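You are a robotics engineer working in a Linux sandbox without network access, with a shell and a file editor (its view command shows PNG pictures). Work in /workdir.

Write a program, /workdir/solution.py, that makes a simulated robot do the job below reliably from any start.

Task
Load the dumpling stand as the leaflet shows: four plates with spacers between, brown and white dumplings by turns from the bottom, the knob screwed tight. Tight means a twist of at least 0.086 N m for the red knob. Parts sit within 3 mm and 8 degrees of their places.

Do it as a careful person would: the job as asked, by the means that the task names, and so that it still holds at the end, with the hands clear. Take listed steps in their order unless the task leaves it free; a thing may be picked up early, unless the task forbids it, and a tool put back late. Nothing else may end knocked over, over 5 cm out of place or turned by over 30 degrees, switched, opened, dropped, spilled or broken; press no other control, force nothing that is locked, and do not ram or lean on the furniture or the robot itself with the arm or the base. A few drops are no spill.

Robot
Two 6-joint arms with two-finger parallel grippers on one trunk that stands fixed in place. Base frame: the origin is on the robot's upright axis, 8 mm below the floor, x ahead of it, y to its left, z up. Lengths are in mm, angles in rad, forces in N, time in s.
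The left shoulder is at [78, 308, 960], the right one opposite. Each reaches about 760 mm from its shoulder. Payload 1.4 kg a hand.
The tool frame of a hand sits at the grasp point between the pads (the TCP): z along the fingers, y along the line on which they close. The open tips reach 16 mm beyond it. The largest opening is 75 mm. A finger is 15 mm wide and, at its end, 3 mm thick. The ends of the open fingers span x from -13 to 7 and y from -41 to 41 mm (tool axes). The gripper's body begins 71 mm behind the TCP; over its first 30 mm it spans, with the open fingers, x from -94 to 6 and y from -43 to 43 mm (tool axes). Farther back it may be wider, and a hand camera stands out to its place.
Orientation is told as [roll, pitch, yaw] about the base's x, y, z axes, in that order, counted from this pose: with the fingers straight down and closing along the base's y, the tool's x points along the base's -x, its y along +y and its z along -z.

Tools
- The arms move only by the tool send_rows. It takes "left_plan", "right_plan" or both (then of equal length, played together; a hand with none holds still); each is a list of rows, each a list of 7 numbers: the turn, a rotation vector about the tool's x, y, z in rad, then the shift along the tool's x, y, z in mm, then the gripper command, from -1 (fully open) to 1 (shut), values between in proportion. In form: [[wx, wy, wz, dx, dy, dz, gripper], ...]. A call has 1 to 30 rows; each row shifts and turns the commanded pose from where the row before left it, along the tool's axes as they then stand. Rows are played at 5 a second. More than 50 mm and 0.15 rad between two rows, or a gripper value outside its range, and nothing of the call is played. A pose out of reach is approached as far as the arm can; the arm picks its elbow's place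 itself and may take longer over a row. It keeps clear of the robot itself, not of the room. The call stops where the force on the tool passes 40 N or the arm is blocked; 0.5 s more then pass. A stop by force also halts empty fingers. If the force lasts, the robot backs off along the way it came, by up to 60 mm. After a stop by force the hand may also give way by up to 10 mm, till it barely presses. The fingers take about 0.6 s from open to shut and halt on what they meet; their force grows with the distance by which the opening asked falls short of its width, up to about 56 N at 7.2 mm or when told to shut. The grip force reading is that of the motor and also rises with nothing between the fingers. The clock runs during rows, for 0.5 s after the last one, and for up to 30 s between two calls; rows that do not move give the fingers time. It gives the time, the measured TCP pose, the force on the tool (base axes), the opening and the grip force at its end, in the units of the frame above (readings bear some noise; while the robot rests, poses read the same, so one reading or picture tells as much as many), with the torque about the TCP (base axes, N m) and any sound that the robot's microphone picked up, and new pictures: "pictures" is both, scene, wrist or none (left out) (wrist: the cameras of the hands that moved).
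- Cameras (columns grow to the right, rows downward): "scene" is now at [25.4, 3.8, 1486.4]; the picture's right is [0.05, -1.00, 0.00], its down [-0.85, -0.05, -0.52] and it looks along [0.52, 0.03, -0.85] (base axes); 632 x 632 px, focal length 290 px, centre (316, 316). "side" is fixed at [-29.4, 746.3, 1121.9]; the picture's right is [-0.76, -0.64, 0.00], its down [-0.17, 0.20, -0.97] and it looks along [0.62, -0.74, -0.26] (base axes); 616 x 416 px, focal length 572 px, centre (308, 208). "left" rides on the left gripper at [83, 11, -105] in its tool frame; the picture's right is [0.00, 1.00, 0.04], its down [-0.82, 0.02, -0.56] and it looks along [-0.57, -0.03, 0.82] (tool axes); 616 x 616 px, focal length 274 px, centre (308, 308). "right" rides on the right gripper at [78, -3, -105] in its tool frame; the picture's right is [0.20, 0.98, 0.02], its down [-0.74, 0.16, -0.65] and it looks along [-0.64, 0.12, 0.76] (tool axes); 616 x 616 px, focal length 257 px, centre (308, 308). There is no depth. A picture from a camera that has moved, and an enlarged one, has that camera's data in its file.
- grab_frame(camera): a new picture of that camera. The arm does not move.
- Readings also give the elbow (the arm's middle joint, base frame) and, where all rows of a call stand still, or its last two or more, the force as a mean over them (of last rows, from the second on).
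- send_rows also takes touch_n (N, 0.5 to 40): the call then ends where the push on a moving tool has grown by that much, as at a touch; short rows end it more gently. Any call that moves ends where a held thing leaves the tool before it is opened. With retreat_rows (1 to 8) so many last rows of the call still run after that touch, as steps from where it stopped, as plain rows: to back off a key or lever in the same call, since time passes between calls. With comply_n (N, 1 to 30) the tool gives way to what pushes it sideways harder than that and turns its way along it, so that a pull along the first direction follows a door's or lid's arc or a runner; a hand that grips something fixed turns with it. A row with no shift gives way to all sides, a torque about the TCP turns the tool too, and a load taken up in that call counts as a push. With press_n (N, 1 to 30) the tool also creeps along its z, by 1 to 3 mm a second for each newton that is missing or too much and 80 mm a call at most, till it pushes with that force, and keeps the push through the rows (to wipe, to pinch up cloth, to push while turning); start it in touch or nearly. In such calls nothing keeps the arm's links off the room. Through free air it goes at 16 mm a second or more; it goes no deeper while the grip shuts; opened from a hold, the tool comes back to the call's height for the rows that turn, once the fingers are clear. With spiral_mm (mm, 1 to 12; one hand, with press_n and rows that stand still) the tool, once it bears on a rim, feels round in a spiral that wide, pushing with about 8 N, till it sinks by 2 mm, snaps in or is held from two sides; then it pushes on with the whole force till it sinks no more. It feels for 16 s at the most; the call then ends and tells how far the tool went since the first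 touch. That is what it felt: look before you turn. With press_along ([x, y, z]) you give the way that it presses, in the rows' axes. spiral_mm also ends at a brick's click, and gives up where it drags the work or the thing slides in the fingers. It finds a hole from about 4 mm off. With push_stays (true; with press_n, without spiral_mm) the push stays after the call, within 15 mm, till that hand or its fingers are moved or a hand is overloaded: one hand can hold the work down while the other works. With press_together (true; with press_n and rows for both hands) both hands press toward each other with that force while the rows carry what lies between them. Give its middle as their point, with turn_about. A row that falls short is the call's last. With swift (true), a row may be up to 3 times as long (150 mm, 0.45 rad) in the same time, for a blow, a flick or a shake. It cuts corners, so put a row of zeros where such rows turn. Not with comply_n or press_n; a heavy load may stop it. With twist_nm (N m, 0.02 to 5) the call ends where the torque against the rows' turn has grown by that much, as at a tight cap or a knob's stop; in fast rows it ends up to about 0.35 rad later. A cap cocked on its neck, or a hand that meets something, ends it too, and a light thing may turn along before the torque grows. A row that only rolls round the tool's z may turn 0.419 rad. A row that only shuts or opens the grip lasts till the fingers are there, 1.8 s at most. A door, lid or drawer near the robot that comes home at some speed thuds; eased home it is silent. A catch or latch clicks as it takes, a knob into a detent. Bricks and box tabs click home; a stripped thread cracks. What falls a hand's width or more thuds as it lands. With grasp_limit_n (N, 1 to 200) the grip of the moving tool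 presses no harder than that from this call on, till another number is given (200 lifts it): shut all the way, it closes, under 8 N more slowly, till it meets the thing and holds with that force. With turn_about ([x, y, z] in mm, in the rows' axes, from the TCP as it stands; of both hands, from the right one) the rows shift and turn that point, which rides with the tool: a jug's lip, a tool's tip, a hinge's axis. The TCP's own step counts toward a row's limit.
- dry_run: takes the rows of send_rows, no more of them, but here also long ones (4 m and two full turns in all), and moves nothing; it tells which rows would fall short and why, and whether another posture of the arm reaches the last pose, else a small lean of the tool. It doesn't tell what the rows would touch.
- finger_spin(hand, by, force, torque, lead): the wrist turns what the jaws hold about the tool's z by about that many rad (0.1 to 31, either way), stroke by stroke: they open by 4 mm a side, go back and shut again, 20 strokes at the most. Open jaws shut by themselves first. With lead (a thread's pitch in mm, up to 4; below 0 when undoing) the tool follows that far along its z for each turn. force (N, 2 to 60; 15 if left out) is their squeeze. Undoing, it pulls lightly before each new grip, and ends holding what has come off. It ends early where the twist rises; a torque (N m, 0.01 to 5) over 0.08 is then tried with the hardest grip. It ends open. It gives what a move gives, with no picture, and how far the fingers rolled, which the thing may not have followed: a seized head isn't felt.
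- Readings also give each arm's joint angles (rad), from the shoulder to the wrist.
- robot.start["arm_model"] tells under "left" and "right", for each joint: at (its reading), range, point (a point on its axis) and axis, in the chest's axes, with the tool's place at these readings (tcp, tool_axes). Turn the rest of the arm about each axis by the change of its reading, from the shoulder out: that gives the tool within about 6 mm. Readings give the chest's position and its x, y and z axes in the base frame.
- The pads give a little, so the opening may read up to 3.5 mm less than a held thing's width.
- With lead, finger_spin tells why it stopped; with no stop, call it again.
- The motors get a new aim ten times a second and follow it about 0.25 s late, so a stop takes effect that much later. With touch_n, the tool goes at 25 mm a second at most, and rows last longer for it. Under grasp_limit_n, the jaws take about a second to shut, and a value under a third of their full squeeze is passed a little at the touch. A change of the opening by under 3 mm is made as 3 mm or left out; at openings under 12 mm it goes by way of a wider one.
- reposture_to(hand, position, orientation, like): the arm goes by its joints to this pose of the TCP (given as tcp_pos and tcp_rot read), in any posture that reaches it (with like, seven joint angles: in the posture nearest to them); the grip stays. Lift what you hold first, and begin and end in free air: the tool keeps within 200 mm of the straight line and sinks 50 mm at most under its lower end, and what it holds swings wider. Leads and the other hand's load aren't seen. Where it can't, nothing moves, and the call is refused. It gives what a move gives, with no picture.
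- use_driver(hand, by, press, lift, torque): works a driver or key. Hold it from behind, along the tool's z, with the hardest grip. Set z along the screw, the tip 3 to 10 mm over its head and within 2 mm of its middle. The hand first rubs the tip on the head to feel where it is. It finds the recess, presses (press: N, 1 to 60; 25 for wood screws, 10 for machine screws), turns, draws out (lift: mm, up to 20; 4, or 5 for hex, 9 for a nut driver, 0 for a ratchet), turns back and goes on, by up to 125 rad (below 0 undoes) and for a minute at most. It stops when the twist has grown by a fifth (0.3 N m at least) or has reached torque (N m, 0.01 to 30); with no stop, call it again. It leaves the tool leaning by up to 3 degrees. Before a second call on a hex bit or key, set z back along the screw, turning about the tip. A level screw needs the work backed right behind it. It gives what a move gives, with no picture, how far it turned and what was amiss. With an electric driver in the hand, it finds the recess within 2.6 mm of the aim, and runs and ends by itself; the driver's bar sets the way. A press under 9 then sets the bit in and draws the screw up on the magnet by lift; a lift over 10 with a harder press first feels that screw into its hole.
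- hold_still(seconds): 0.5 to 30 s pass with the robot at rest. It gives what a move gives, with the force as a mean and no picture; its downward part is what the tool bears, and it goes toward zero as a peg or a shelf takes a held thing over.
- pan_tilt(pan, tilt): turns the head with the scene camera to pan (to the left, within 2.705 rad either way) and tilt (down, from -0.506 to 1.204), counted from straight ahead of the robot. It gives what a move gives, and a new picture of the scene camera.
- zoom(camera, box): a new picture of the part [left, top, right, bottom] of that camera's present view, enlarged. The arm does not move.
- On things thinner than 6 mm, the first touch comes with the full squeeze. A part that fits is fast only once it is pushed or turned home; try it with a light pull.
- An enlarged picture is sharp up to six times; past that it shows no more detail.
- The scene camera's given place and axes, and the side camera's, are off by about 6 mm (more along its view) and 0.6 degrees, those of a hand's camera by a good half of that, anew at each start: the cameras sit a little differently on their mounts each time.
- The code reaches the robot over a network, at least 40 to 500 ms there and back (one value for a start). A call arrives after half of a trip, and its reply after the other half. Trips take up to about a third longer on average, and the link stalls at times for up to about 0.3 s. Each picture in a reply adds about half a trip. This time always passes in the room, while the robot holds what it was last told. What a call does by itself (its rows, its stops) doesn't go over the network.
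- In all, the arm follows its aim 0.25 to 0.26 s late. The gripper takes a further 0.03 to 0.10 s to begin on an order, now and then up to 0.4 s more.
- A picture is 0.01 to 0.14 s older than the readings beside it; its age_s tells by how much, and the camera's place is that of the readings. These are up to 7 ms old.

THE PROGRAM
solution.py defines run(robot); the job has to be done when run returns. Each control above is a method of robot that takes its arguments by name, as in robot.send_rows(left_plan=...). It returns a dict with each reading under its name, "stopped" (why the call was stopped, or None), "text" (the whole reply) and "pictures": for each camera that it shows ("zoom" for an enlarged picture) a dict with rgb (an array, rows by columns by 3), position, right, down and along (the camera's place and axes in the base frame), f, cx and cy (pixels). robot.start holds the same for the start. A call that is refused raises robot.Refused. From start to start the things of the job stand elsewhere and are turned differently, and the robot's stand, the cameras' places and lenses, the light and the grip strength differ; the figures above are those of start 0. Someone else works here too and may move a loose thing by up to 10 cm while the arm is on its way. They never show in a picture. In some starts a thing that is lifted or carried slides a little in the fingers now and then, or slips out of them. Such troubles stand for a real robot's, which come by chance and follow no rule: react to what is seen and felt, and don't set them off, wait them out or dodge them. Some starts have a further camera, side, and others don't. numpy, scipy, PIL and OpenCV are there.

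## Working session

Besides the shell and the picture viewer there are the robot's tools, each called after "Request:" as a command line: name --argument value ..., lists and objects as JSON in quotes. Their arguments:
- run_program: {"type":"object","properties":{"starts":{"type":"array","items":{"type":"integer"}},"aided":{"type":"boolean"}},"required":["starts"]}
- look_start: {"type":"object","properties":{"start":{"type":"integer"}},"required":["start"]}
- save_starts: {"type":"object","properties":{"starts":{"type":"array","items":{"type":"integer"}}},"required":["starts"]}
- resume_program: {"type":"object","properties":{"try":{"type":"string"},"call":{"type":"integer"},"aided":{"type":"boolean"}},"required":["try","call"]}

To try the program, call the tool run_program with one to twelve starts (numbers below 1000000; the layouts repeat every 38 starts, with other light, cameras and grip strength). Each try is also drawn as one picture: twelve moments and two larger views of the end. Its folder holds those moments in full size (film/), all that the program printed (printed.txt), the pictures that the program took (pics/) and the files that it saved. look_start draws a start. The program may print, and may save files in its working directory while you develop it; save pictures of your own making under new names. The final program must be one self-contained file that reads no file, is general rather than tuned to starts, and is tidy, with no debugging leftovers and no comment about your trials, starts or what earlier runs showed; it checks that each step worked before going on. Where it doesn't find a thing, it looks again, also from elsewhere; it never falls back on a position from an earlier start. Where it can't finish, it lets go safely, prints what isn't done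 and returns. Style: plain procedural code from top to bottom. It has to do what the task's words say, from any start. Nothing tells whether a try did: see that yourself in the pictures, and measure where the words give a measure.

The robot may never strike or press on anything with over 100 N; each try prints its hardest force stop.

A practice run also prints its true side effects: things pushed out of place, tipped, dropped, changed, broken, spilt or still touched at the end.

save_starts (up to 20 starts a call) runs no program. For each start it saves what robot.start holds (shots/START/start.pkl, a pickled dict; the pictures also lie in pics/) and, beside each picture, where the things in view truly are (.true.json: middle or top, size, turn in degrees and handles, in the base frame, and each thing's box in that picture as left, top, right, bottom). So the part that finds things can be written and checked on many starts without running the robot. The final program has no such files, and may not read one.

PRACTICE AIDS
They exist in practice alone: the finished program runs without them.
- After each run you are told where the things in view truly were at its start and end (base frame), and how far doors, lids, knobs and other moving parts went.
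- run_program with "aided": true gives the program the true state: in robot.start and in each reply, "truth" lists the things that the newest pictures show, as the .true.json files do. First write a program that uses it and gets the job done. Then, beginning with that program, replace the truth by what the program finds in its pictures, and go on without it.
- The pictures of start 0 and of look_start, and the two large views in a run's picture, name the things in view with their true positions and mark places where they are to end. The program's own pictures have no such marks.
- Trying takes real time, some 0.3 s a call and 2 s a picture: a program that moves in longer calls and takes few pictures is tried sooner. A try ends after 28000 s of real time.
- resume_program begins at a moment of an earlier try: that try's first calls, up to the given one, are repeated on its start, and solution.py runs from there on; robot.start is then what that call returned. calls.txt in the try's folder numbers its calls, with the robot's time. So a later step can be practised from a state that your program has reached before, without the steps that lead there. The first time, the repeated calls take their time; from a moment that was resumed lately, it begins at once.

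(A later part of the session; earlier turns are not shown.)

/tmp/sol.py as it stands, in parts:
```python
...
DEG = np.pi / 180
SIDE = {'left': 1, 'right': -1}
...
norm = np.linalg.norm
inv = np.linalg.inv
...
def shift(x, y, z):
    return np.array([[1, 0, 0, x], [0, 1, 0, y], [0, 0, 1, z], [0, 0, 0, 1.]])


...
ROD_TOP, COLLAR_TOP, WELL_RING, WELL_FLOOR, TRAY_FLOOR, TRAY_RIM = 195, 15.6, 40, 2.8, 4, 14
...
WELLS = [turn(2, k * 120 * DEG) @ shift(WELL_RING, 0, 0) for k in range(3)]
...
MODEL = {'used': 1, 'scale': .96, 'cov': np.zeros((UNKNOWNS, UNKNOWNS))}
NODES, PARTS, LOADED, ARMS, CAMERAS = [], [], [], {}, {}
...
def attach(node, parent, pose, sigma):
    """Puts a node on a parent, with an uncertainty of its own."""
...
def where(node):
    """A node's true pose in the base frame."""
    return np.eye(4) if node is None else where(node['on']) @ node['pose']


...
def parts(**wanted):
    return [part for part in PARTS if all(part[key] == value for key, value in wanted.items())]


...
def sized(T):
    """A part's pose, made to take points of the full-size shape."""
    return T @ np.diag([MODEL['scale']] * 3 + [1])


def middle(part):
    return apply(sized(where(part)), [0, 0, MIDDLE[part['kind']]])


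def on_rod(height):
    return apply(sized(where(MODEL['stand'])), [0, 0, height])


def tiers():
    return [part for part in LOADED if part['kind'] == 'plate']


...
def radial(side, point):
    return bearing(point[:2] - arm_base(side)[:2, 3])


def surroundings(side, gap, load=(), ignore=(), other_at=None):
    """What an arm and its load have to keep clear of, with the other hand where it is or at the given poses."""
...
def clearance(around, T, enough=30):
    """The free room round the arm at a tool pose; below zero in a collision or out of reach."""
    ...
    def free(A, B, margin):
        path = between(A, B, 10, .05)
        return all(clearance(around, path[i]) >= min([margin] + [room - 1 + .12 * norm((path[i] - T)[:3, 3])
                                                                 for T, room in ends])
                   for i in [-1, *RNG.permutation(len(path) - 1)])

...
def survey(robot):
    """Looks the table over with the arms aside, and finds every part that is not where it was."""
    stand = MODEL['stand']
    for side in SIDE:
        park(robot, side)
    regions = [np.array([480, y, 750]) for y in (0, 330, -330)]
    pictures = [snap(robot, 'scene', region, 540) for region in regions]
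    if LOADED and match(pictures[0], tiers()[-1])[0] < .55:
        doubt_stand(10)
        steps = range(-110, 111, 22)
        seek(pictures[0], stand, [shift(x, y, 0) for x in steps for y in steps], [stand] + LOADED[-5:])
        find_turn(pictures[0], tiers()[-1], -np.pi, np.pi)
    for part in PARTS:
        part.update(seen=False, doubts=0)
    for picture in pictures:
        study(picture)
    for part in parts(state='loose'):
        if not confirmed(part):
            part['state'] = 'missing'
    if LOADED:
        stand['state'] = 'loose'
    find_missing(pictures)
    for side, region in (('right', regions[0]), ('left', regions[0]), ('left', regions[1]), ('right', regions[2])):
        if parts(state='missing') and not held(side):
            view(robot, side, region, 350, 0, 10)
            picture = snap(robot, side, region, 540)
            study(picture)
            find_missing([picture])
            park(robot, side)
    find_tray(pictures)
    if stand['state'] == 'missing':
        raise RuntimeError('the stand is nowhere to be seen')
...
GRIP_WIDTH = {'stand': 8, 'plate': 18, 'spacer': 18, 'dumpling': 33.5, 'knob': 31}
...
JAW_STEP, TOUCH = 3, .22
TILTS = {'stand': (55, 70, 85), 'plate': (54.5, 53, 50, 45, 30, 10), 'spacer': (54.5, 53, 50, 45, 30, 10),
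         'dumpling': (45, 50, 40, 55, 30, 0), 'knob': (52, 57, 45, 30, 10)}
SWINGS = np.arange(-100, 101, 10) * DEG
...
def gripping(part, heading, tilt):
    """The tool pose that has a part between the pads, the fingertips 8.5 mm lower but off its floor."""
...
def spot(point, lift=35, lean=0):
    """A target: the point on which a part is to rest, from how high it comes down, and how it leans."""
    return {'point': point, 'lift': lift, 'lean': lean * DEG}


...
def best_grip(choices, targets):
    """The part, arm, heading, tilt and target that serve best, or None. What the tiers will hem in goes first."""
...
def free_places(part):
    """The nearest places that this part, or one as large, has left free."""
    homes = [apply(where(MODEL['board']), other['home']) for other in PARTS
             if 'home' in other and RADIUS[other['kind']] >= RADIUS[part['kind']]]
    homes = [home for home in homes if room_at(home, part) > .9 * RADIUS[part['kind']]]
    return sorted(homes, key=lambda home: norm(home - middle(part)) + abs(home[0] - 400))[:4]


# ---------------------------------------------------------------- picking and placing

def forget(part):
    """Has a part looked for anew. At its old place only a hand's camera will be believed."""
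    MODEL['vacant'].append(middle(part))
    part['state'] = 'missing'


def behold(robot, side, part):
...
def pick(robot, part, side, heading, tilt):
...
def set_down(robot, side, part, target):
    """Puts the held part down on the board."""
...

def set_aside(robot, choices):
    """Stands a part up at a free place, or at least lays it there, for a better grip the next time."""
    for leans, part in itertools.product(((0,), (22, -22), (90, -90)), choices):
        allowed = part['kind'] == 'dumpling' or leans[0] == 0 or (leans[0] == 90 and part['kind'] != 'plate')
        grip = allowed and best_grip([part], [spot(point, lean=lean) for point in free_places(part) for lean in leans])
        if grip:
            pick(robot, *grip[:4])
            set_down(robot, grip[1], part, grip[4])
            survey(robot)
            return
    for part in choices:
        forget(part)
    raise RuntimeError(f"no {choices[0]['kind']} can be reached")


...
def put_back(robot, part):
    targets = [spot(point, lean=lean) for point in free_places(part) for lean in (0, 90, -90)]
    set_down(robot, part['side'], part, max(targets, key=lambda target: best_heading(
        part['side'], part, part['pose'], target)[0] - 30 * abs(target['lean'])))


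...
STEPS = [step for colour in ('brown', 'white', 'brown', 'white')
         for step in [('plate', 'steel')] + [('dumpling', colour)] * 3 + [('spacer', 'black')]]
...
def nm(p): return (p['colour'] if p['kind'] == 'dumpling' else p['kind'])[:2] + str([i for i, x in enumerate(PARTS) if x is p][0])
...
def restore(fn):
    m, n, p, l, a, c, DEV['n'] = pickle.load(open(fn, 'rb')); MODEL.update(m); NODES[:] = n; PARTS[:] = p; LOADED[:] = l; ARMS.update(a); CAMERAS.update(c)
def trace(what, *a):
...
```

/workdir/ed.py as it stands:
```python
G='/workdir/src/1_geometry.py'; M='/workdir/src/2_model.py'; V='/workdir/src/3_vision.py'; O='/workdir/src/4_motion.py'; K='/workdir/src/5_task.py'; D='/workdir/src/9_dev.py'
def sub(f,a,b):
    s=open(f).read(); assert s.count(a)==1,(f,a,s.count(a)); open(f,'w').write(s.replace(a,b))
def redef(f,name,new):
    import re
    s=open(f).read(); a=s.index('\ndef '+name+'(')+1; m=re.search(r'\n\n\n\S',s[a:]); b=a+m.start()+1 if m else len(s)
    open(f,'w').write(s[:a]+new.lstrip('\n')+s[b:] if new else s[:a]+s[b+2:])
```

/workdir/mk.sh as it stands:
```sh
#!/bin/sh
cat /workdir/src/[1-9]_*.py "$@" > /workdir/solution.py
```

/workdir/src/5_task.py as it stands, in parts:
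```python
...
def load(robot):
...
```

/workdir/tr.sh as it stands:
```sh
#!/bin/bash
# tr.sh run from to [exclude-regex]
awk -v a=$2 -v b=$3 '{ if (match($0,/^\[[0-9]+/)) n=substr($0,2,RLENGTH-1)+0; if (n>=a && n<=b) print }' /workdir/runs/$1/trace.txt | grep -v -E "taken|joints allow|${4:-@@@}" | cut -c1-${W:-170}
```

```bash
cd /workdir && W=200 ./tr.sh 050_start25 230 350 "drive|settle|axis|cand|look|TRUTH" | head -20; ./mk.sh; cp solution.py /tmp/sol.py; cat > /tmp/t.py <<'E'
import sys; sys.path.insert(0,'/tmp')
from sol import *
import sol
sol.trace=lambda *a:None
restore('runs/050_start25/c0237.pkl')
for p in parts(state='loose'): print(nm(p),middle(p).round())
p=PARTS[7]
print(where(ARMS['right']['on']).round(3), MODEL['tray'][::50])
for pos in [(250,-472),(253,-521),(268,-393),(305,-536)]:
  p['pose'][:2,3]=pos
  side='right'
  around=surroundings(side,GRIP_WIDTH['dumpling']+12,ignore=[p]+[q for q in PARTS if q['state']=='loose' and norm(middle(q)-middle(p))<20])
  print(pos,radial(side,middle(p))/DEG)
  for tilt in (55,45,30,15,0,-15,-30):
    print(tilt,[round(clearance(around,gripping(p,radial(side,middle(p))+s,tilt*DEG))) for s in SWINGS])
E
python3 /tmp/t.py
```

```text
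[237 451s] NOTE placed True 0.88 3.22 0.25
[237 451s] STEP 3 dumpling brown []
[239 454s] PLAN -inf
[239 454s] PLAN -inf
[239 454s] PLAN -inf
[239 454s] PLAN -inf
[239 454s] NOTE TROUBLE no dumpling can be reached 
[239 454s] STEP 3 dumpling brown []
[258 514s] NOTE TROUBLE no further brown dumpling is to be seen 
[258 514s] STEP 3 dumpling brown []
[275 562s] NOTE TROUBLE no further brown dumpling is to be seen 
[275 562s] STEP 3 dumpling brown []
[292 611s] NOTE TROUBLE no further brown dumpling is to be seen 
[292 611s] STEP 3 dumpling brown []
[309 659s] NOTE TROUBLE no further brown dumpling is to be seen 
[309 659s] STEP 3 dumpling brown []
[326 708s] NOTE TROUBLE no further brown dumpling is to be seen 
[326 708s] STEP 3 dumpling brown []
[343 757s] NOTE TROUBLE no further brown dumpling is to be seen 
[343 757s] STEP 3 dumpling brown []
pl0 [359.  -0. 763.]
pl2 [510. -16. 763.]
pl3 [543. 141. 763.]
st4 [ 482. -220.  759.]
br7 [ 249. -471.  770.]
wh11 [ 431. -353.  769.]
wh12 [ 353. -409.  769.]
wh13 [ 294. -320.  770.]
wh14 [ 419. -423.  769.]
wh15 [ 268. -393.  770.]
wh16 [ 363. -340.  769.]
kn17 [ 261. -170.  766.]
sp18 [ 326. -156.  763.]
sp19 [ 324. -116.  763.]
sp20 [ 297. -232.  763.]
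[[   1.      0.     -0.01   80.58]
 [  -0.      1.     -0.01 -305.94]
 [   0.01    0.01    1.    957.68]
 [   0.      0.      0.      1.  ]] [[ 189.99 -520.02   14.  ]
 [ 420.55 -573.09   14.  ]
 [ 479.46 -317.17   14.  ]
 [ 248.9  -264.1    14.  ]]
(250, -472) -42.21767727182964
55 [-157, -91, -8, -7, -10, -8, -18, -30, -63, -82, -86, -74, -48, -125, -126, -124, -119, -112, -37, -110, -169]
45 [-77, -10, -12, -13, -11, -8, -17, -28, -54, -76, -95, -109, -112, -113, -113, -113, -113, -109, -94, -77, -96]
30 [-26, -26, -26, -23, -17, -11, -15, -25, -49, -67, -70, -75, -79, -79, -79, -79, -79, -79, -70, -69, -48]
15 [-43, -43, -39, -32, -23, -12, -12, -19, -30, -43, -43, -46, -46, -46, -46, -46, -46, -46, -46, -43, -32]
0 [-62, -57, -51, -41, -28, -13, -10, -9, -18, -18, -20, -20, -20, -20, -20, -20, -20, -20, -20, -20, -14]
-15 [-77, -71, -61, -47, -32, -14, -8, -4, 1, 3, 2, 2, 2, 2, 2, 2, 2, 2, 2, 0, 2]
-30 [-84, -81, -68, -51, -34, -14, -6, 0, 5, 5, 6, 6, 9, 13, 7, -4, -3, 0, -2, -8, -9]
(253, -521) -48.913493034467564
55 [-133, -58, -7, 0, -3, -6, -8, -18, -34, -58, -80, -97, -111, -119, -123, -122, -120, -117, -105, -84, -150]
45 [-56, -5, -8, -10, -9, -7, -8, -17, -34, -58, -80, -97, -109, -112, -113, -113, -113, -113, -101, -86, -78]
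30 [-24, -26, -25, -23, -18, -12, -7, -14, -31, -54, -67, -71, -75, -79, -79, -79, -79, -79, -74, -70, -59]
15 [-43, -43, -40, -34, -27, -17, -7, -10, -23, -32, -43, -45, -46, -46, -46, -46, -46, -46, -46, -46, -35]
0 [-60, -57, -52, -46, -34, -20, -7, -7, -8, -18, -18, -20, -20, -20, -20, -20, -20, -20, -20, -20, -19]
-15 [-77, -73, -65, -54, -40, -23, -6, -4, 0, 1, 2, 2, 2, 2, 2, 2, 2, 1, 0, -1, 1]
-30 [-84, -84, -74, -60, -42, -24, -6, -1, 0, 2, 4, 5, 7, 9, 6, 2, 1, 0, 0, -1, 1]
(268, -393) -24.19810829539707
55 [-186, -129, -59, 0, 2, -9, -31, -60, -103, -431, -715, -257, -95, -49, -106, -97, -83, -65, -61, -127, -181]
45 [-106, -39, 6, 7, 3, -5, -31, -54, -48, -65, -70, -62, -43, -107, -103, -93, -80, -63, -41, -41, -105]
30 [-9, -6, -1, 5, 4, -2, -27, -48, -67, -69, -70, -75, -75, -75, -72, -70, -70, -55, -34, -11, 0]
15 [-23, -16, -8, 3, 6, 3, -18, -29, -37, -43, -46, -46, -46, -46, -46, -46, -40, -32, -23, -3, 4]
0 [-36, -26, -13, 2, 8, 9, 0, -10, -18, -18, -20, -20, -20, -20, -20, -20, -20, -10, -3, 7, 9]
-15 [-45, -32, -17, 1, 10, 13, 12, 8, 3, 3, 2, 2, 2, 2, 2, 2, 2, 0, 2, 9, 9]
-30 [-53, -37, -19, -4, 11, 13, 13, 5, -4, -11, -7, 1, 0, -8, -11, -2, -7, -11, -7, 1, 1]
(305, -536) -43.97387904088287
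55 [-115, -33, 0, -9, -5, 3, -10, -8, -1, -17, -37, -53, -64, -71, -73, -73, -69, -59, -46, -52, -126]
45 [-41, -4, 0, 0, 1, 3, -1, -4, 3, -17, -37, -52, -64, -70, -71, -70, -66, -56, -43, -25, -56]
30 [2, 1, 0, 2, 5, 3, 1, 0, 2, -12, -30, -45, -55, -61, -62, -62, -57, -48, -35, -18, 0]
15 [2, 0, 0, 1, 3, 1, 0, 0, 2, 0, -16, -28, -29, -32, -32, -32, -32, -31, -19, -4, 0]
0 [-10, -6, 0, -1, 1, -1, 0, 0, 2, 3, 5, 0, -4, -6, -8, -8, -5, -1, 1, -1, 0]
-15 [-26, -18, -8, -1, 1, -1, 0, 1, 2, 3, 4, 7, 10, 13, 9, 6, 3, 2, 0, -1, 0]
-30 [-38, -28, -16, -6, 0, -1, 0, 1, 2, 4, 5, 7, 10, 13, 5, 3, 1, 0, 0, -1, 0]
```

```bash
cd /workdir && cp -r src src_v6 && cat > /tmp/e.py <<'E'
from ed import *
sub(K,"""    regions = [np.array([480, y, 750]) for y in (0, 330, -330)]
""","""    regions = [np.array([450, y, 750]) for y in (0, 230, -230, 450, -450)]
    if 'home' in stand:
        regions[0] = on_rod(30)
""")
sub(K,"""    for side, region in (('right', regions[0]), ('left', regions[0]), ('left', regions[1]), ('right', regions[2])):
""","""    for side, region in zip(itertools.cycle(SIDE), regions[:1] + regions):
""")
sub(K,"""    for part in parts(state='loose'):
        part['home'][:2] = middle(part)[:2]
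""","""    for part in parts(state='loose'):
        part['home'][:2] = middle(part)[:2]
        if part['doubts'] > 2:
            del part['home']
""")
sub(K,"""TILTS = {'stand': (55, 70, 85), 'plate': (54.5, 53, 50, 45, 30, 10), 'spacer': (54.5, 53, 50, 45, 30, 10),
         'dumpling': (45, 50, 40, 55, 30, 0), 'knob': (52, 57, 45, 30, 10)}""",
"""TILTS = {'stand': (55, 70, 85), 'plate': (54.5, 53, 50, 45, 30, 10, -20), 'spacer': (54.5, 53, 50, 45, 30, 10, -20),
         'dumpling': (45, 50, 40, 55, 30, 0, -20, -30), 'knob': (52, 57, 45, 30, 10, -20)}""")
sub(K,'''"""The nearest places that this part, or one as large, has left free."""''','''"""The places that this part, or one as large, has left free, the nearest first."""''')
sub(K,"""abs(home[0] - 400))[:4]
""","""abs(home[0] - 400))


def handy(part, point, target):
    \"\"\"Whether the part could be brought to the target if it stood on that point.\"\"\"
    pose = part['pose']
    part['pose'] = inv(where(part['on'])) @ shift(*point)
    grip = best_grip([part], [target])
    part['pose'] = pose
    return bool(grip)
""")
redef(K,'set_aside','''def set_aside(robot, choices, target):
    """Stands a part up at a free place, or at least lays it there, for a better grip the next time."""
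    for leans, part in itertools.product(((0,), (22, -22), (90, -90)), choices):
        if part['kind'] == 'dumpling' or leans[0] == 0 or (leans[0] == 90 and part['kind'] != 'plate'):
            points = itertools.islice((point for point in free_places(part) if handy(part, point, target)), 4)
            grip = best_grip([part], [spot(point, lean=lean) for point in points for lean in leans])
            if grip:
                pick(robot, *grip[:4])
                set_down(robot, grip[1], part, grip[4])
                survey(robot)
                return
    for part in choices:
        forget(part)
    raise RuntimeError(f"no {choices[0]['kind']} can be reached")
''')
sub(K,"set_aside(robot, choices)\n","set_aside(robot, choices, target)\n")
sub(K,"for point in free_places(part) for lean in (0, 90, -90)]","for point in free_places(part)[:4] for lean in (0, 90, -90)]")
E
PYTHONPATH=. python3 /tmp/e.py; ./mk.sh; cp solution.py /tmp/sol.py; cat > /tmp/t.py <<'E'
import sys,time; sys.path.insert(0,'/tmp')
from sol import *
import sol
sol.trace=lambda *a: None
def show(g): return g and (nm(g[0]),middle(g[0]).round(),g[1],np.degrees(g[2:4]).round(),g[4]['point'].round(),g[4]['lean'])
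restore('runs/050_start25/c0237.pkl')
B=MODEL['board']
for p,pos in zip(PARTS[8:11],[(381,-564),(305,-536),(253,-521)]):
    attach(p,B,shift(*pos,4),np.ones(6)); p.update(state='loose',home=np.r_[pos,4.])
plate=tiers()[-1]
tg={'dumpling':spot(np.array([455,-192,800.])),'spacer':spot(on_rod(40),170,-1),'knob':spot(on_rod(ROD_TOP-8)),'plate':spot(on_rod(60),150,-1)}
for kind,colour in STEPS[3:]:
    ch=parts(kind=kind,colour=colour,state='loose'); t=time.time()
    g=best_grip(ch,[tg[kind]])
    print(kind,show(g),round(time.time()-t,1))
    if not g:
      for leans, part in itertools.product(((0,), (22, -22), (90, -90)), ch):
        if part['kind'] == 'dumpling' or leans[0] == 0 or (leans[0] == 90 and part['kind'] != 'plate'):
            points = list(itertools.islice((point for point in free_places(part) if handy(part, point, tg[kind])), 4))
            g = best_grip([part], [spot(point, lean=lean) for point in points for lean in leans])
            print('   aside',leans,np.round(points)[:,:2].tolist(),show(g),round(time.time()-t,1))
            if g: break
    (g[0] if g else ch[0])['state']='missing'
E
python3 /tmp/t.py
```

```text
dumpling ('br8', array([ 381., -564.,  770.]), 'right', array([-59.,  50.]), array([ 455., -192.,  800.]), 0.0) 0.8
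spacer ('sp19', array([ 324., -116.,  763.]), 'left', array([-58.,  53.]), array([ 482., -220.,  793.]), -0.017453292519943295) 1.3
plate ('pl3', array([543., 141., 763.]), 'left', array([-58.,  53.]), array([ 482., -220.,  812.]), -0.017453292519943295) 1.7
dumpling ('wh14', array([ 419., -423.,  769.]), 'right', array([-29.,  45.]), array([ 455., -192.,  800.]), 0.0) 1.3
dumpling ('wh11', array([ 431., -353.,  769.]), 'right', array([32., 50.]), array([ 455., -192.,  800.]), 0.0) 1.0
dumpling ('wh16', array([ 363., -340.,  769.]), 'right', array([-48.,  50.]), array([ 455., -192.,  800.]), 0.0) 0.8
spacer ('sp18', array([ 326., -156.,  763.]), 'left', array([-60.,  53.]), array([ 482., -220.,  793.]), -0.017453292519943295) 0.9
plate ('pl0', array([359.,  -0., 763.]), 'left', array([-85.,  53.]), array([ 482., -220.,  812.]), -0.017453292519943295) 1.1
dumpling ('br9', array([ 305., -536.,  770.]), 'right', array([-94.,  50.]), array([ 455., -192.,  800.]), 0.0) 0.6
dumpling ('br10', array([ 253., -521.,  770.]), 'right', array([ -9., -20.]), array([ 455., -192.,  800.]), 0.0) 0.4
dumpling ('br7', array([ 249., -471.,  770.]), 'right', array([-12., -30.]), array([ 455., -192.,  800.]), 0.0) 0.2
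spacer ('sp20', array([ 297., -232.,  763.]), 'left', array([-76.,  53.]), array([ 482., -220.,  793.]), -0.017453292519943295) 0.4
plate ('pl2', array([510., -16., 763.]), 'left', array([-5., 53.]), array([ 482., -220.,  812.]), -0.017453292519943295) 0.5
dumpling ('wh12', array([ 353., -409.,  769.]), 'right', array([-60.,  45.]), array([ 455., -192.,  800.]), 0.0) 0.5
dumpling ('wh13', array([ 294., -320.,  770.]), 'left', array([-89.,  50.]), array([ 455., -192.,  800.]), 0.0) 0.4
dumpling ('wh15', array([ 268., -393.,  770.]), 'right', array([-94.,  45.]), array([ 455., -192.,  800.]), 0.0) 0.3
knob None 0.0
   aside (0,) [[261.0, -170.0], [364.0, -340.0], [360.0, 0.0], [295.0, -321.0]] None 0.9
   aside (90, -90) [[261.0, -170.0], [364.0, -340.0], [360.0, 0.0], [295.0, -321.0]] ('kn17', array([ 261., -170.,  766.]), 'right', array([283., -25.]), array([ 364., -340.,  756.]), -1.5707963267948966) 1.8
```

```bash
cd /workdir && for s in 21 22 53 88; do echo == $s; grep -n "middle of its well" runs/050_start$s/trace.txt | cut -c1-40 | while IFS=: read l r; do sed -n "$((l-45)),${l}p" runs/050_start$s/trace.txt | grep -v -E "drive" | tail -22 | grep -E "dumpling|set_in|placed|axis" | cut -c1-150 | tail -13; echo; done; done
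```

```text
== 21
[214 368s] look right sight<set_in s=0.934 7 br5*:0.97/0(-0.2 0.1 -0.1|0.2 -0.1)
[215 368s] look left sight<set_in s=0.934 10 br5*:1.00/1(-0.7 0.6 0.2|0.4 -0.0)
[216 371s] TRUTH brown dumpling (483.0, -85.0, 791.0, 3, 47.0)
[217 371s] look right sight<set_in s=0.934 8 br5*:0.99/0(-0.1 0.1 -0.2|0.2 -0.0)
[218 371s] look left sight<set_in s=0.934 6 
[219 373s] TRUTH brown dumpling (483.0, -84.0, 788.0, 4, 47.0)
[219 373s]  settle set_in<add_part right 1 [ 0.69 -0.25  0.04]
[221 375s] TRUTH brown dumpling (482.0, -83.0, 786.0, 0, 47.0)
[225 385s] look left inspect<set_in s=0.934 14 
[226 385s] look right inspect<set_in s=0.934 10 
[227 385s] axis br5 1.17 0.60 90 168 [485. -87. 783.]
[227 385s] NOTE placed True 2.15 3.21 0.29
[227 385s] NOTE TROUBLE the dumpling does not sit in the middle of its well 

== 22
[745 1101s] TRUTH brown dumpling (547.0, 95.0, 872.0, 1, -62.0)
[746 1102s] TRUTH brown dumpling (618.0, 105.0, 873.0, 1, 96.0)
[746 1102s] TRUTH brown dumpling (548.0, 95.0, 874.0, 1, -62.0)
[746 1102s]  settle set_in<add_part right 2 [0.01 0.04 0.58]
[748 1105s] TRUTH brown dumpling (616.0, 108.0, 874.0, 2, 99.0)
[748 1105s] TRUTH brown dumpling (545.0, 93.0, 872.0, 2, -59.0)
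[749 1108s] TRUTH brown dumpling (616.0, 109.0, 873.0, 1, 99.0)
[749 1108s] TRUTH brown dumpling (545.0, 93.0, 873.0, 1, -61.0)
[752 1113s] look left inspect<set_in s=0.995 10 
[753 1113s] look right inspect<set_in s=0.995 9 
[754 1113s] axis br5 1.34 0.54 90 -36 [559.  92. 865.]
[754 1113s] NOTE placed True 2.22 3.32 0.53
[754 1113s] NOTE TROUBLE the dumpling does not sit in the middle of its well 

[810 1198s] TRUTH brown dumpling (547.0, 94.0, 877.0, 1, -52.0)
[811 1198s] look left sight<set_in s=0.995 13 pl2:0.51/4 br5*:1.00/0(-0.1 -0.1 -0.1|0.1 0.1) wh11:0.77/10(-0.6 -0.5 -0.2|0.1 -13.6)
[812 1198s] look right sight<set_in s=0.995 7 pl2:0.25/0 br5*:1.00/0(-0.2 -0.1 0.2|0.1 0.1) br6:0.10/0
[813 1200s] TRUTH brown dumpling (610.0, 110.0, 874.0, 1, 106.0)
[813 1200s] TRUTH brown dumpling (546.0, 95.0, 874.0, 1, -52.0)
[814 1201s] TRUTH brown dumpling (547.0, 96.0, 874.0, 0, -52.0)
[814 1201s]  settle set_in<add_part left 2 [-0.13 -0.53 -0.35]
[816 1204s] TRUTH brown dumpling (546.0, 96.0, 873.0, 1, -52.0)
[819 1210s] look left inspect<set_in s=0.995 10 br6:0.41/15(1.4 -2.0 -0.3|0.4 0.1)
[820 1210s] look right inspect<set_in s=0.995 9 br6:0.52/9(-0.7 -1.3 -0.4|0.2 -0.0)
[821 1210s] axis br5 1.14 0.54 30 -72 [561.  94. 865.]
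[821 1210s] NOTE placed True 2.97 3.46 0.44
[821 1210s] NOTE TROUBLE the dumpling does not sit in the middle of its well 

== 53
[801 1097s] TRUTH brown dumpling (589.0, -110.0, 879.0, 1, 42.0)
[801 1097s]  settle set_in<add_part right 3 [0.43 0.01 0.1 ]
[803 1099s] TRUTH brown dumpling (631.0, -61.0, 880.0, 4, 107.0)
[803 1099s] TRUTH brown dumpling (587.0, -112.0, 876.0, 4, 41.0)
[803 1099s] TRUTH brown dumpling (565.0, -50.0, 879.0, 4, -71.0)
[804 1102s] TRUTH brown dumpling (631.0, -60.0, 878.0, 0, 107.0)
[804 1102s] TRUTH brown dumpling (587.0, -111.0, 878.0, 0, 41.0)
[804 1102s] TRUTH brown dumpling (565.0, -49.0, 878.0, 0, -71.0)
[806 1105s] look left inspect<set_in s=0.941 11 
[807 1105s] look right inspect<set_in s=0.941 10 
[808 1105s] axis br9 1.18 0.46 110 180 [ 595. -120.  869.]
[808 1105s] NOTE placed True 2.08 3.17 0.36
[808 1105s] NOTE TROUBLE the dumpling does not sit in the middle of its well 

[1138 1544s] look right sight<set_in s=0.941 7 wh15*:0.97/0(-0.0 -0.1 0.2|0.3 -0.1)
[1139 1544s] look left sight<set_in s=0.941 6 wh15*:1.00/1(0.6 0.1 -0.3|0.4 -0.1)
[1141 1547s] look right sight<set_in s=0.941 10 wh15*:0.97/1(-0.2 0.2 -0.1|0.3 -0.1)
[1142 1547s] look left sight<set_in s=0.941 6 wh15*:0.80/0(0.2 0.0 0.2|0.3 -0.2)
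[1143 1549s]  settle set_in<add_part right 1 [0.34 0.12 0.28]
[1145 1551s] TRUTH white dumpling (628.0, -60.0, 921.0, 0, -8.0)
[1148 1557s] look left inspect<set_in s=0.941 11 
[1149 1557s] look right inspect<set_in s=0.941 11 
[1150 1557s] axis wh15 1.47 0.59 30 60 [ 596. -120.  912.]
[1150 1557s] NOTE placed True 2.40 3.28 0.78
[1150 1557s] NOTE TROUBLE the dumpling does not sit in the middle of its well 

== 88
[181 337s] TRUTH brown dumpling (513.0, 60.0, 783.0, 1, -105.0)
[182 339s] TRUTH brown dumpling (514.0, 61.0, 782.0, 1, -105.0)
[183 340s] TRUTH brown dumpling (512.0, 59.0, 780.0, 0, -105.0)
[184 341s] TRUTH brown dumpling (512.0, 59.0, 781.0, 0, -105.0)
[185 342s] TRUTH brown dumpling (513.0, 60.0, 781.0, 0, -105.0)
[185 342s]  settle set_in<add_part right 6 [-0.65 -0.57 -0.09]
[186 344s] TRUTH brown dumpling (514.0, 61.0, 784.0, 0, -105.0)
[187 345s] TRUTH brown dumpling (515.0, 61.0, 780.0, 0, -105.0)
[191 355s] look left inspect<set_in s=0.933 12 
[192 355s] look right inspect<set_in s=0.933 7 
[193 355s] axis br8 1.19 0.55 30 84 [523.  62. 776.]
[193 355s] NOTE placed True 2.40 3.29 0.21
[193 355s] NOTE TROUBLE the dumpling does not sit in the middle of its well 
```

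```bash
cd /workdir && W=150 ./tr.sh 050_start21 209 223; W=150 ./tr.sh 050_start22 735 750;  W=150 ./tr.sh 050_start53 1134 1146; W=150 ./tr.sh 050_start88 172 188
```

```text
[210 359s] NOTE squeeze -0.84 [1.0, 0.3, 0.7, 1.0, 1.0, 1.2]
[211 359s] look right pick<fetch s=0.935 7 wh14:0.40/5 br5*:0.95/0(-0.3 -0.2 -0.1|0.1 -0.0)
[211 359s] NOTE hold 14.25 [-13.52   0.  ] tilt 46.97
[212 362s]   drive left 6 [ 1 -1  1  1 -1  1] [-0.9  2.5 -2.4  4.8  0.4  2. ] F [1.7, -0.2, 0.6] gap 74.80
[213 368s] TRUTH brown dumpling (480.0, -83.0, 819.0, 3, 47.0)
[213 368s]   drive right 24 [ 1  1 -1  1  1 -1] [-2.6  2.5 -6.4 -0.7  0.8 -3. ] F [-1.3, -1.7, 0.9] gap 31.40
[214 368s] look right sight<set_in s=0.934 7 br5*:0.97/0(-0.2 0.1 -0.1|0.2 -0.1)
[215 368s] look left sight<set_in s=0.934 10 br5*:1.00/1(-0.7 0.6 0.2|0.4 -0.0)
[216 371s] TRUTH brown dumpling (483.0, -85.0, 791.0, 3, 47.0)
[216 371s]   drive right 7 [-1  1  1 -1  1 -1] [-0.1 -0.3 -2.8 -1.8  0.2  1.3] F [-0.3, 0.6, 0.7] gap 31.40
[217 371s] look right sight<set_in s=0.934 8 br5*:0.99/0(-0.1 0.1 -0.2|0.2 -0.0)
[218 371s] look left sight<set_in s=0.934 6 
[219 373s] TRUTH brown dumpling (483.0, -84.0, 788.0, 4, 47.0)
[219 373s]   drive right 1 [ 0  1  0 -1  1  1] [-0.   1.2 -0.  -3.1 -4.   1.6] F [-1.1, -1.2, 0.7] gap 31.40
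[219 373s]  settle set_in<add_part right 1 [ 0.69 -0.25  0.04]
[221 375s] TRUTH brown dumpling (482.0, -83.0, 786.0, 0, 47.0)
[222 378s]   drive right 10 [ 1 -1  1  1 -1  1] [ 0.5 -3.6 -2.3 -1.7 -1.6 -5. ] F [1.9, -0.1, -0.3] gap 40.60
[223 383s]   drive right 16 [-1  1 -1  1  1 -1] [ 1.5  3.7 -8.   5.6  3.1 -2.3] F [-1.6, 1.1, -1.2] gap 75.00
[736 1088s] NOTE squeeze -1.41 [1.1, 1.0, 0.8, 1.3, 1.3, 1.2]
[737 1088s] look right pick<fetch s=0.995 8 pl3:0.34/1 br5*:0.99/0(-0.0 0.4 0.3|0.1 0.0)
[737 1088s] NOTE hold 15.00 [18.16  0.  ] tilt 49.49
[738 1090s]   drive left 6 [ 1 -1  1 -1 -1  1] [ 1.2 -0.3  4.9  7.  -1.6 -2.4] F [1.7, 0.7, 0.3] gap 74.50
[739 1097s] TRUTH brown dumpling (544.0, 95.0, 897.0, 2, -63.0)
[739 1097s]   drive right 28 [-1  1  1 -1  1 -1] [ -2.6 -14.   -0.3 -15.    1.   -0.7] F [-2.1, -2.6, -0.5] gap 32.90
[740 1097s] look right sight<set_in s=0.994 7 pl2:0.80/8(3.5 1.7 0.3|0.0 -0.5) br5*:0.95/0(-0.1 0.0 0.1|0.3 0.1)
[741 1097s] look left sight<set_in s=0.994 11 br5*:1.00/0(-0.1 -0.1 -0.0|0.3 -0.2)
[742 1100s] TRUTH brown dumpling (549.0, 92.0, 878.0, 1, -64.0)
[742 1100s]   drive right 5 [-1  1  1 -1 -1  1] [-0.5  1.1 -2.1 -7.3  1.9 -1.5] F [0.5, 0.3, 0.8] gap 32.90
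[743 1100s] look right sight<set_in s=0.995 8 br5*:0.92/0(-0.1 0.1 -0.1|0.2 0.0) sp19:0.50/3
[744 1100s] look left sight<set_in s=0.995 10 br5*:1.00/0(0.2 -0.0 0.1|0.2 -0.2)
[745 1101s] TRUTH steamer plate (583.0, 80.0, 864.0, 4, -114.0)
[745 1101s] TRUTH brown dumpling (617.0, 106.0, 875.0, 4, 96.0)
[745 1101s] TRUTH black spacer (584.0, 81.0, 841.0, 0, -17.0)
[745 1101s] TRUTH brown dumpling (547.0, 95.0, 872.0, 1, -62.0)
[745 1101s]   drive right 1 [ 0  0  1 -1  1 -1] [-0.  -0.  -8.8  7.4  1.2  2.2] F [-0.3, 1.6, 0.3] gap 32.90
[746 1102s] TRUTH brown dumpling (618.0, 105.0, 873.0, 1, 96.0)
[746 1102s] TRUTH brown dumpling (548.0, 95.0, 874.0, 1, -62.0)
[746 1102s]   drive right 1 [ 0  0 -1  0  0 -1] [-0.   0.  -1.2 -0.   0.   0.8] F [-0.9, -0.9, -0.7] gap 32.90
[746 1102s]  settle set_in<add_part right 2 [0.01 0.04 0.58]
[748 1105s] TRUTH steamer plate (584.0, 81.0, 864.0, 2, -111.0)
[748 1105s] TRUTH brown dumpling (616.0, 108.0, 874.0, 2, 99.0)
[748 1105s] TRUTH brown dumpling (545.0, 93.0, 872.0, 2, -59.0)
[749 1108s] TRUTH steamer plate (584.0, 81.0, 864.0, 1, -111.0)
[749 1108s] TRUTH brown dumpling (616.0, 109.0, 873.0, 1, 99.0)
[749 1108s] TRUTH brown dumpling (545.0, 93.0, 873.0, 1, -61.0)
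[749 1108s]   drive right 10 [ 1 -1  1  1 -1  1] [-5.3 10.8 -6.1  7.   2.6  1.1] F [2.6, 1.1, -0.4] gap 42.00
[750 1111s]   drive right 13 [-1  1 -1  1  1 -1] [-3.2 -0.  -1.   4.2  2.6 -5.6] F [-2.6, -1.1, -1.0] gap 74.90
[1134 1537s] NOTE squeeze -1.28 [0.4, 0.8, 1.0, 0.9, 0.6, 0.5]
[1135 1537s] look right pick<fetch s=0.941 14 pl3:0.96/8(-0.9 -0.2 1.3|0.1 0.1) wh15*:0.93/0(0.0 0.1 0.3|0.4 -0.0)
[1135 1537s] NOTE hold 15.00 [38.55  0.  ] tilt 44.30
[1136 1539s]   drive left 4 [-1  1 -1  1 -1  1] [ 0.8 -3.7 15.5  2.  -7.   1. ] F [-3.1, 1.0, -1.6] gap 74.40
[1137 1544s]   drive right 22 [-1  1  1 -1  1 -1] [ 0.8 -0.4 -2.5  3.  -1.8  1.5] F [0.3, -0.2, 0.4] gap 31.20
[1138 1544s] look right sight<set_in s=0.941 7 wh15*:0.97/0(-0.0 -0.1 0.2|0.3 -0.1)
[1139 1544s] look left sight<set_in s=0.941 6 wh15*:1.00/1(0.6 0.1 -0.3|0.4 -0.1)
[1140 1547s]   drive right 8 [-1  1  1 -1  1  1] [-1.3  1.7 -5.4  3.9  5.9 -1.2] F [0.4, 0.4, 0.9] gap 31.20
[1141 1547s] look right sight<set_in s=0.941 10 wh15*:0.97/1(-0.2 0.2 -0.1|0.3 -0.1)
[1142 1547s] look left sight<set_in s=0.941 6 wh15*:0.80/0(0.2 0.0 0.2|0.3 -0.2)
[1143 1549s]   drive right 1 [ 0  1  0  0  1 -1] [-0.  -0.8 -0.   0.   0.8 -3.3] F [-1.5, 0.4, 0.4] gap 31.20
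[1143 1549s]  settle set_in<add_part right 1 [0.34 0.12 0.28]
[1145 1551s] TRUTH steamer plate (595.0, -72.0, 912.0, 0, 113.0)
[1145 1551s] TRUTH white dumpling (628.0, -60.0, 921.0, 0, -8.0)
[1146 1554s]   drive right 10 [-1 -1 -1  1  1 -1] [-3.5  3.1  7.2 -4.3  2.  -3.9] F [1.0, 0.8, -0.9] gap 40.40
[172 321s] look right pick<fetch s=0.933 18 pl1:0.48/2 br8*:1.00/0(0.1 -0.1 -0.0|0.5 0.0) pl0:0.55/10(-0.4 0.2 -2.0|0.3 0.0) pl3:0.48/16(-0.7 0.0 -3.5
[172 321s] NOTE hold 13.70 [-11.98   0.  ] tilt 49.41
[173 324s]   drive left 7 [ 1 -1  1 -1 -1  1] [-3.   5.6 -8.7 15.4  0.4  3.5] F [1.4, -1.1, 0.0] gap 74.90
[174 330s] TRUTH brown dumpling (507.0, 62.0, 814.0, 1, -104.0)
[174 330s]   drive right 24 [ 1  1 -1  1 -1  1] [ -3.1   9.7 -14.    3.3  -6.3  -0.8] F [-1.4, -2.6, 0.0] gap 31.30
[175 330s] look right sight<set_in s=0.933 5 br8*:0.86/0(-0.1 -0.1 0.0|0.2 -0.1)
[176 330s] look left sight<set_in s=0.932 8 br8*:1.00/0(-0.2 -0.3 0.1|0.1 -0.0)
[177 334s] TRUTH brown dumpling (513.0, 60.0, 786.0, 1, -106.0)
[177 334s]   drive right 8 [-1  1  1 -1 -1  1] [-1.3  2.  -3.4 -0.  -0.2 -8.7] F [-1.0, -1.5, 0.7] gap 31.30
[178 334s] look right sight<set_in s=0.933 5 br8*:0.95/0(-0.1 0.0 0.0|0.1 -0.1)
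[179 334s] look left sight<set_in s=0.933 7 br8*:1.00/0(-0.1 0.0 -0.1|0.1 -0.1)
[180 336s] TRUTH brown dumpling (514.0, 61.0, 783.0, 1, -105.0)
[180 336s]   drive right 1 [ 0  1  0 -1  0 -1] [-0.   2.7 -0.   3.5 -0.   1.3] F [-2.1, -1.7, 1.3] gap 31.30
[181 337s] TRUTH brown dumpling (513.0, 60.0, 783.0, 1, -105.0)
[181 337s]   drive right 1 [0 0 0 1 0 0] [-0.   0.  -0.  -0.7  0.  -0. ] F [0.0, -0.6, 0.2] gap 31.30
[182 339s] TRUTH brown dumpling (514.0, 61.0, 782.0, 1, -105.0)
[182 339s]   drive right 1 [ 0  1  0 -1  0 -1] [-0.   1.9 -7.7 11.4  0.  -1. ] F [-0.1, 1.0, 0.1] gap 31.30
[183 340s] TRUTH brown dumpling (512.0, 59.0, 780.0, 0, -105.0)
[183 340s]   drive right 1 [0 0 0 1 0 0] [-0.   0.  -9.  -1.3 -0.  -0. ] F [-1.1, -1.0, -0.5] gap 31.30
[184 341s] TRUTH brown dumpling (512.0, 59.0, 781.0, 0, -105.0)
[184 341s]   drive right 1 [ 0  0  0 -1  0 -1] [ 0.   0.  -0.  -5.4  0.  -1.1] F [-0.6, -1.0, 0.4] gap 31.30
[185 342s] TRUTH brown dumpling (513.0, 60.0, 781.0, 0, -105.0)
[185 342s]   drive right 1 [ 0  0  0 -1  0  1] [-0.  -0.   0.   4.6  0.   1.8] F [-0.8, -0.9, -0.6] gap 31.30
[185 342s]  settle set_in<add_part right 6 [-0.65 -0.57 -0.09]
[186 344s] TRUTH brown dumpling (514.0, 61.0, 784.0, 0, -105.0)
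[187 345s] TRUTH brown dumpling (515.0, 61.0, 780.0, 0, -105.0)
[188 348s]   drive right 10 [ 1 -1  1  1 -1  1] [-1.4 -8.5  5.8 -1.4  1.1 -0.7] F [1.0, 1.7, -0.6] gap 40.30
```

```bash
cd /workdir && cat > fin3.py <<'E'
import pickle,glob,sys,numpy as np,re
A=[]
for pre in sys.argv[1:]:
  for d in sorted(glob.glob(f'runs/{pre}*')):
    log=pickle.load(open(d+'/log.pkl','rb'))
    m=[int(l[1:].split()[0]) for l in open(d+'/trace.txt') if 'STEP 19 ' in l]
    if not m: continue
    S={}; z0=None
    for n,k,r in log[m[0]-3:]:
        T=r.get('truth') or []
        for p in [t for t in T if 'plate' in t['name']]:
            s=max(p['size'][:2])/138; c=np.array(p['centre'])
            for t in T:
                v=np.array(t['centre'])-c
                if 'dumpling' in t['name'] and 0<v[2]<20 and np.hypot(*v[:2])<70 and p['tilt']<2:
                    b=np.degrees(np.arctan2(v[1],v[0])); a=(b-p['yaw']-30+60)%120-60
                    z0=z0 or c[2]
                    S.setdefault((round((c[2]-z0)/46/s),round((b-p['yaw']-30)/120)%3),set()).add((np.hypot(*v[:2])-40*s,np.radians(a)*40*s,t['tilt'],v[2]))
    E=[(k,np.mean(list(v),0),len(v)) for k,v in sorted(S.items())]
    A+=[e[1] for e in E]
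    print(d[5:],len(E),*['%s(%.1f %.1f T%.1f z%.1f n%d)'%(k,*e,n) for k,e,n in E if np.hypot(*e[:2])>2])
A=np.array(A); print(len(A),A.mean(0).round(2),A.std(0).round(2),np.sort(np.hypot(*A[:,:2].T))[-10:].round(1))
E
python3 fin3.py 044 050; grep final runs/050_start20/trace.txt
```

```text
044_start38 6
044_start39 8
044_start42 6
044_start43 7
044_start44 8 (1, 1)(0.6 1.9 T0.2 z8.5 n11)
044_start47 8 (-2, 0)(-0.9 1.8 T0.3 z8.9 n7) (0, 0)(0.9 2.8 T0.2 z9.0 n8)
044_start49 7
044_start51 7
044_start54 7
044_start55 8
044_start56 7
050_start20 8 (-1, 1)(-1.1 -2.3 T0.0 z9.0 n5) (-1, 2)(0.2 2.6 T0.0 z9.0 n5) (0, 0)(1.7 2.1 T0.0 z9.0 n7)
050_start21 6
050_start22 6 (0, 1)(-2.2 -0.5 T0.0 z9.3 n14)
050_start23 8
050_start24 8 (-1, 0)(-1.5 1.7 T0.0 z9.0 n3)
050_start26 6
050_start27 7
050_start53 6 (-1, 2)(-2.6 -1.4 T0.0 z9.0 n11) (0, 2)(0.5 -2.2 T0.0 z9.0 n12) (1, 2)(-2.1 -1.7 T0.0 z9.0 n17)
050_start83 7
050_start88 6
050_start92 7
154 [-0.29  0.06  0.04  9.16] [0.67 0.89 0.1  0.33] [2.  2.2 2.2 2.3 2.6 2.6 2.7 2.7 2.9 3. ]
[1468 2161s] NOTE final pl2 True 0.00 0.17 0.31
[1468 2161s] NOTE final br8 False 0.00 0.71 0.43
[1468 2161s] NOTE final br5 True 0.00 1.56 0.83
[1468 2161s] NOTE final br7 True 0.00 1.89 0.39
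[1468 2161s] NOTE final sp20 False 0.00 0.54 0.31
[1468 2161s] NOTE final pl0 True 0.00 0.29 0.19
[1468 2161s] NOTE final wh15 False 0.00 2.18 0.48
[1468 2161s] NOTE final wh13 True 0.00 0.29 0.14
[1468 2161s] NOTE final wh14 True 0.00 2.55 0.15
[1468 2161s] NOTE final sp18 False 0.00 0.51 0.64
[1468 2161s] NOTE final pl3 True 0.00 0.38 0.21
[1468 2161s] NOTE final br6 False 0.00 2.09 1.20
[1468 2161s] NOTE final br9 True 0.00 0.17 0.91
[1468 2161s] NOTE final br10 True 0.00 1.07 0.34
[1468 2161s] NOTE final sp19 False 0.00 0.27 0.32
[1468 2161s] NOTE final pl1 True 0.00 0.24 0.24
[1468 2161s] NOTE final wh16 True 0.00 0.58 0.64
[1468 2161s] NOTE final wh11 True 0.00 0.54 0.84
[1468 2161s] NOTE final wh12 True 0.00 0.40 0.29
[1468 2161s] NOTE final kn17 True 0.00 0.36 0.66
```

```bash
cd /workdir && cat drift.py; cat > /tmp/t.py <<'E'
import sys,glob; sys.path.insert(0,'/tmp')
from sol import *
for d in sorted(glob.glob('runs/050*')+glob.glob('runs/044*')):
    H={}
    for f in sorted(glob.glob(d+'/c*.pkl')):
        restore(f)
        for i,p in enumerate(LOADED):
            if p['kind']=='dumpling':
                e=(inv(sized(np.eye(4))@WELLS[p['well']])@p['pose'])[:2,3]*MODEL['scale']
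                H.setdefault(i,{})[len(LOADED)]=e
    for i,h in H.items():
        if max(map(norm,h.values()))>1.95: print(d[5:],i,' '.join('%d(%.1f %.1f)'%(k,*e) for j,(k,e) in enumerate(h.items()) if j<6 or k==19))
E
python3 /tmp/t.py
```

```text
import pickle,glob,sys,numpy as np
np.set_printoptions(precision=2,suppress=True,linewidth=200)
R={}
for d in sorted(glob.glob(f'runs/{sys.argv[1]}*')):
    by={}
    for f in sorted(glob.glob(d+'/c*.pkl')):
        m,n,p,l,a,c,N=pickle.load(open(f,'rb'))
        if len(l) in by: continue
        o={}
        for i,q in enumerate(l):
            if q['kind']=='dumpling':
                an=q['well']*2*np.pi/3; e=q['pose'][:2,3]-m['scale']*40*np.array([np.cos(an),np.sin(an)])
                o[i]=np.array([e@[np.cos(an),np.sin(an)],e@[-np.sin(an),np.cos(an)]])
        by[len(l)]=o
    if 20 not in by: continue
    for i in by[20]:
        R.setdefault((i//5,i%5),[]).append(np.r_[by[i+1][i],by[i//5*5+4][i],by[19][i],by[20][i]])
for k in sorted(R):
    A=np.array(R[k]); print(k,A.mean(0),A.std(0),np.hypot(*A[:,6:].T).max().round(1))
044_start38 12 13(1.2 -1.7) 14(1.4 -1.3) 15(1.4 -0.9) 16(1.3 -0.8) 17(1.3 -0.8) 18(1.2 -0.7) 19(1.1 -0.7)
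044_start39 7 8(0.8 1.4) 9(0.8 1.5) 10(0.8 1.5) 11(0.8 1.6) 12(0.7 1.5) 13(0.8 1.6) 19(0.6 2.3)
044_start44 11 12(-0.1 -0.4) 13(0.6 1.3) 14(0.6 1.5) 15(0.7 1.7) 16(0.8 1.9) 17(0.8 2.0) 19(0.6 1.7)
044_start44 16 17(1.1 -0.0) 18(1.8 1.0) 19(0.9 0.9) 20(0.9 0.8)
044_start47 1 2(-0.6 1.3) 3(-0.9 1.8) 4(-0.8 1.7) 5(-0.9 1.7) 6(-0.9 1.7) 7(-0.9 1.7) 19(-1.1 1.3)
044_start47 6 7(0.8 0.6) 8(0.9 1.5) 9(1.0 1.6) 10(1.1 1.7) 11(1.1 1.7) 12(1.1 1.6) 19(1.0 1.3)
044_start47 11 12(0.7 1.3) 13(1.0 2.3) 14(1.0 2.5) 15(1.0 2.6) 16(1.0 2.6) 17(1.0 2.5) 19(1.0 1.5)
044_start49 3 4(0.6 -0.8) 5(0.6 -0.8) 6(0.9 -0.7) 7(0.9 -0.6) 8(0.9 -0.5) 9(0.9 -0.4) 19(1.3 -0.6)
044_start49 6 7(-0.3 -0.0) 8(-0.3 0.2) 9(-0.2 0.2) 10(-0.2 0.1) 11(-0.1 0.2) 12(-0.2 0.2) 19(-0.6 2.2)
044_start49 11 12(-0.0 1.1) 13(0.0 1.6) 14(0.0 1.6) 15(-0.0 1.7) 16(0.0 1.7) 17(-0.1 1.9) 19(-0.0 1.8)
044_start53 1 2(-0.3 0.3) 3(-0.3 0.1) 4(-0.8 -0.6) 5(-1.2 -1.1) 6(-1.1 -1.1) 7(-1.2 -1.1)
044_start53 3 4(1.1 -0.5) 5(1.4 -0.6) 6(1.6 -0.3) 7(1.6 0.0) 8(1.5 -0.0) 9(1.4 0.0)
044_start53 6 7(0.9 -1.7) 8(0.9 -2.1) 9(0.6 -2.5) 10(0.3 -2.7) 11(0.1 -2.7) 12(0.4 -2.7)
044_start53 11 12(0.6 0.5) 13(-0.1 -0.6) 14(-0.7 -1.8) 15(-0.8 -1.9) 16(-0.9 -1.8) 17(-0.9 -1.7)
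044_start55 1 2(0.4 0.9) 3(0.2 1.3) 4(0.1 1.4) 5(0.1 1.4) 6(0.1 1.4) 7(0.1 0.8) 19(0.5 2.0)
044_start56 16 17(1.5 0.4) 18(1.6 0.7) 19(1.5 1.3) 20(1.5 1.3)
050_start20 3 4(-0.6 -1.3) 5(-0.4 -1.4) 6(-0.2 -1.3) 7(-0.0 -1.2) 8(0.0 -1.0) 9(0.2 -1.2) 19(0.3 -1.9)
050_start20 6 7(0.3 0.9) 8(0.0 1.2) 9(0.0 1.1) 10(0.0 1.2) 11(0.2 1.4) 12(0.1 1.2) 19(-0.1 2.2)
050_start20 8 9(0.7 -1.0) 10(0.8 -1.0) 11(0.9 -1.1) 12(0.6 -1.1) 13(-1.0 -1.9) 14(-0.9 -2.2) 19(-0.8 -2.4)
050_start20 11 12(1.4 -0.4) 13(1.5 1.6) 14(1.4 1.8) 15(1.4 1.9) 16(1.5 1.9) 17(1.4 1.9) 19(1.4 1.6)
050_start21 11 12(1.1 1.1) 13(0.9 1.8) 14(0.8 1.8) 15(0.8 1.9) 16(0.9 1.9) 17(0.8 1.8) 19(0.7 1.7)
050_start22 11 12(2.7 1.3) 13(-0.3 2.9) 14(-1.5 2.5) 15(-1.6 0.7) 16(-1.8 -0.0) 17(-1.8 -0.1) 19(-2.0 -0.7)
050_start23 12 13(-0.9 -0.3) 14(-1.1 -0.1) 15(-1.1 0.0) 16(-1.1 0.0) 17(-1.1 0.1) 18(-1.1 0.1) 19(-2.2 0.7)
050_start24 3 4(-1.1 1.6) 5(-1.3 1.7) 6(-1.2 1.7) 7(-1.4 1.7) 8(-1.3 1.9) 9(-1.3 1.8) 19(-1.4 1.9)
050_start27 8 9(0.2 -1.1) 10(-0.5 -1.7) 11(-0.8 -1.7) 12(-1.1 -1.9) 13(-1.2 -2.0) 14(-1.1 -2.2) 19(-1.3 -1.9)
050_start53 2 3(0.1 1.7) 4(0.1 2.0) 5(0.1 2.2) 6(0.2 2.2) 7(0.1 2.3) 8(-0.1 2.4) 19(0.9 2.1)
050_start53 6 7(0.6 0.1) 8(-0.9 -0.7) 9(-1.9 -1.4) 10(-2.0 -1.4) 11(-2.2 -1.5) 12(-1.9 -1.4) 19(-1.9 -1.1)
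050_start53 11 12(1.4 -0.2) 13(1.2 -1.5) 14(1.1 -2.2) 15(1.0 -2.2) 16(1.1 -2.2) 17(0.9 -2.3) 19(1.6 -1.0)
050_start53 16 17(1.0 0.0) 18(-1.2 -0.7) 19(-2.2 -1.2) 20(-2.2 -1.2)
050_start53 18 19(-1.3 1.7) 20(-1.3 1.7)
050_start88 6 7(-0.2 0.7) 8(-0.3 1.1) 9(-0.5 1.2) 10(-0.6 1.2) 11(-0.7 1.2) 12(-0.6 1.5) 19(-0.8 1.6)
```

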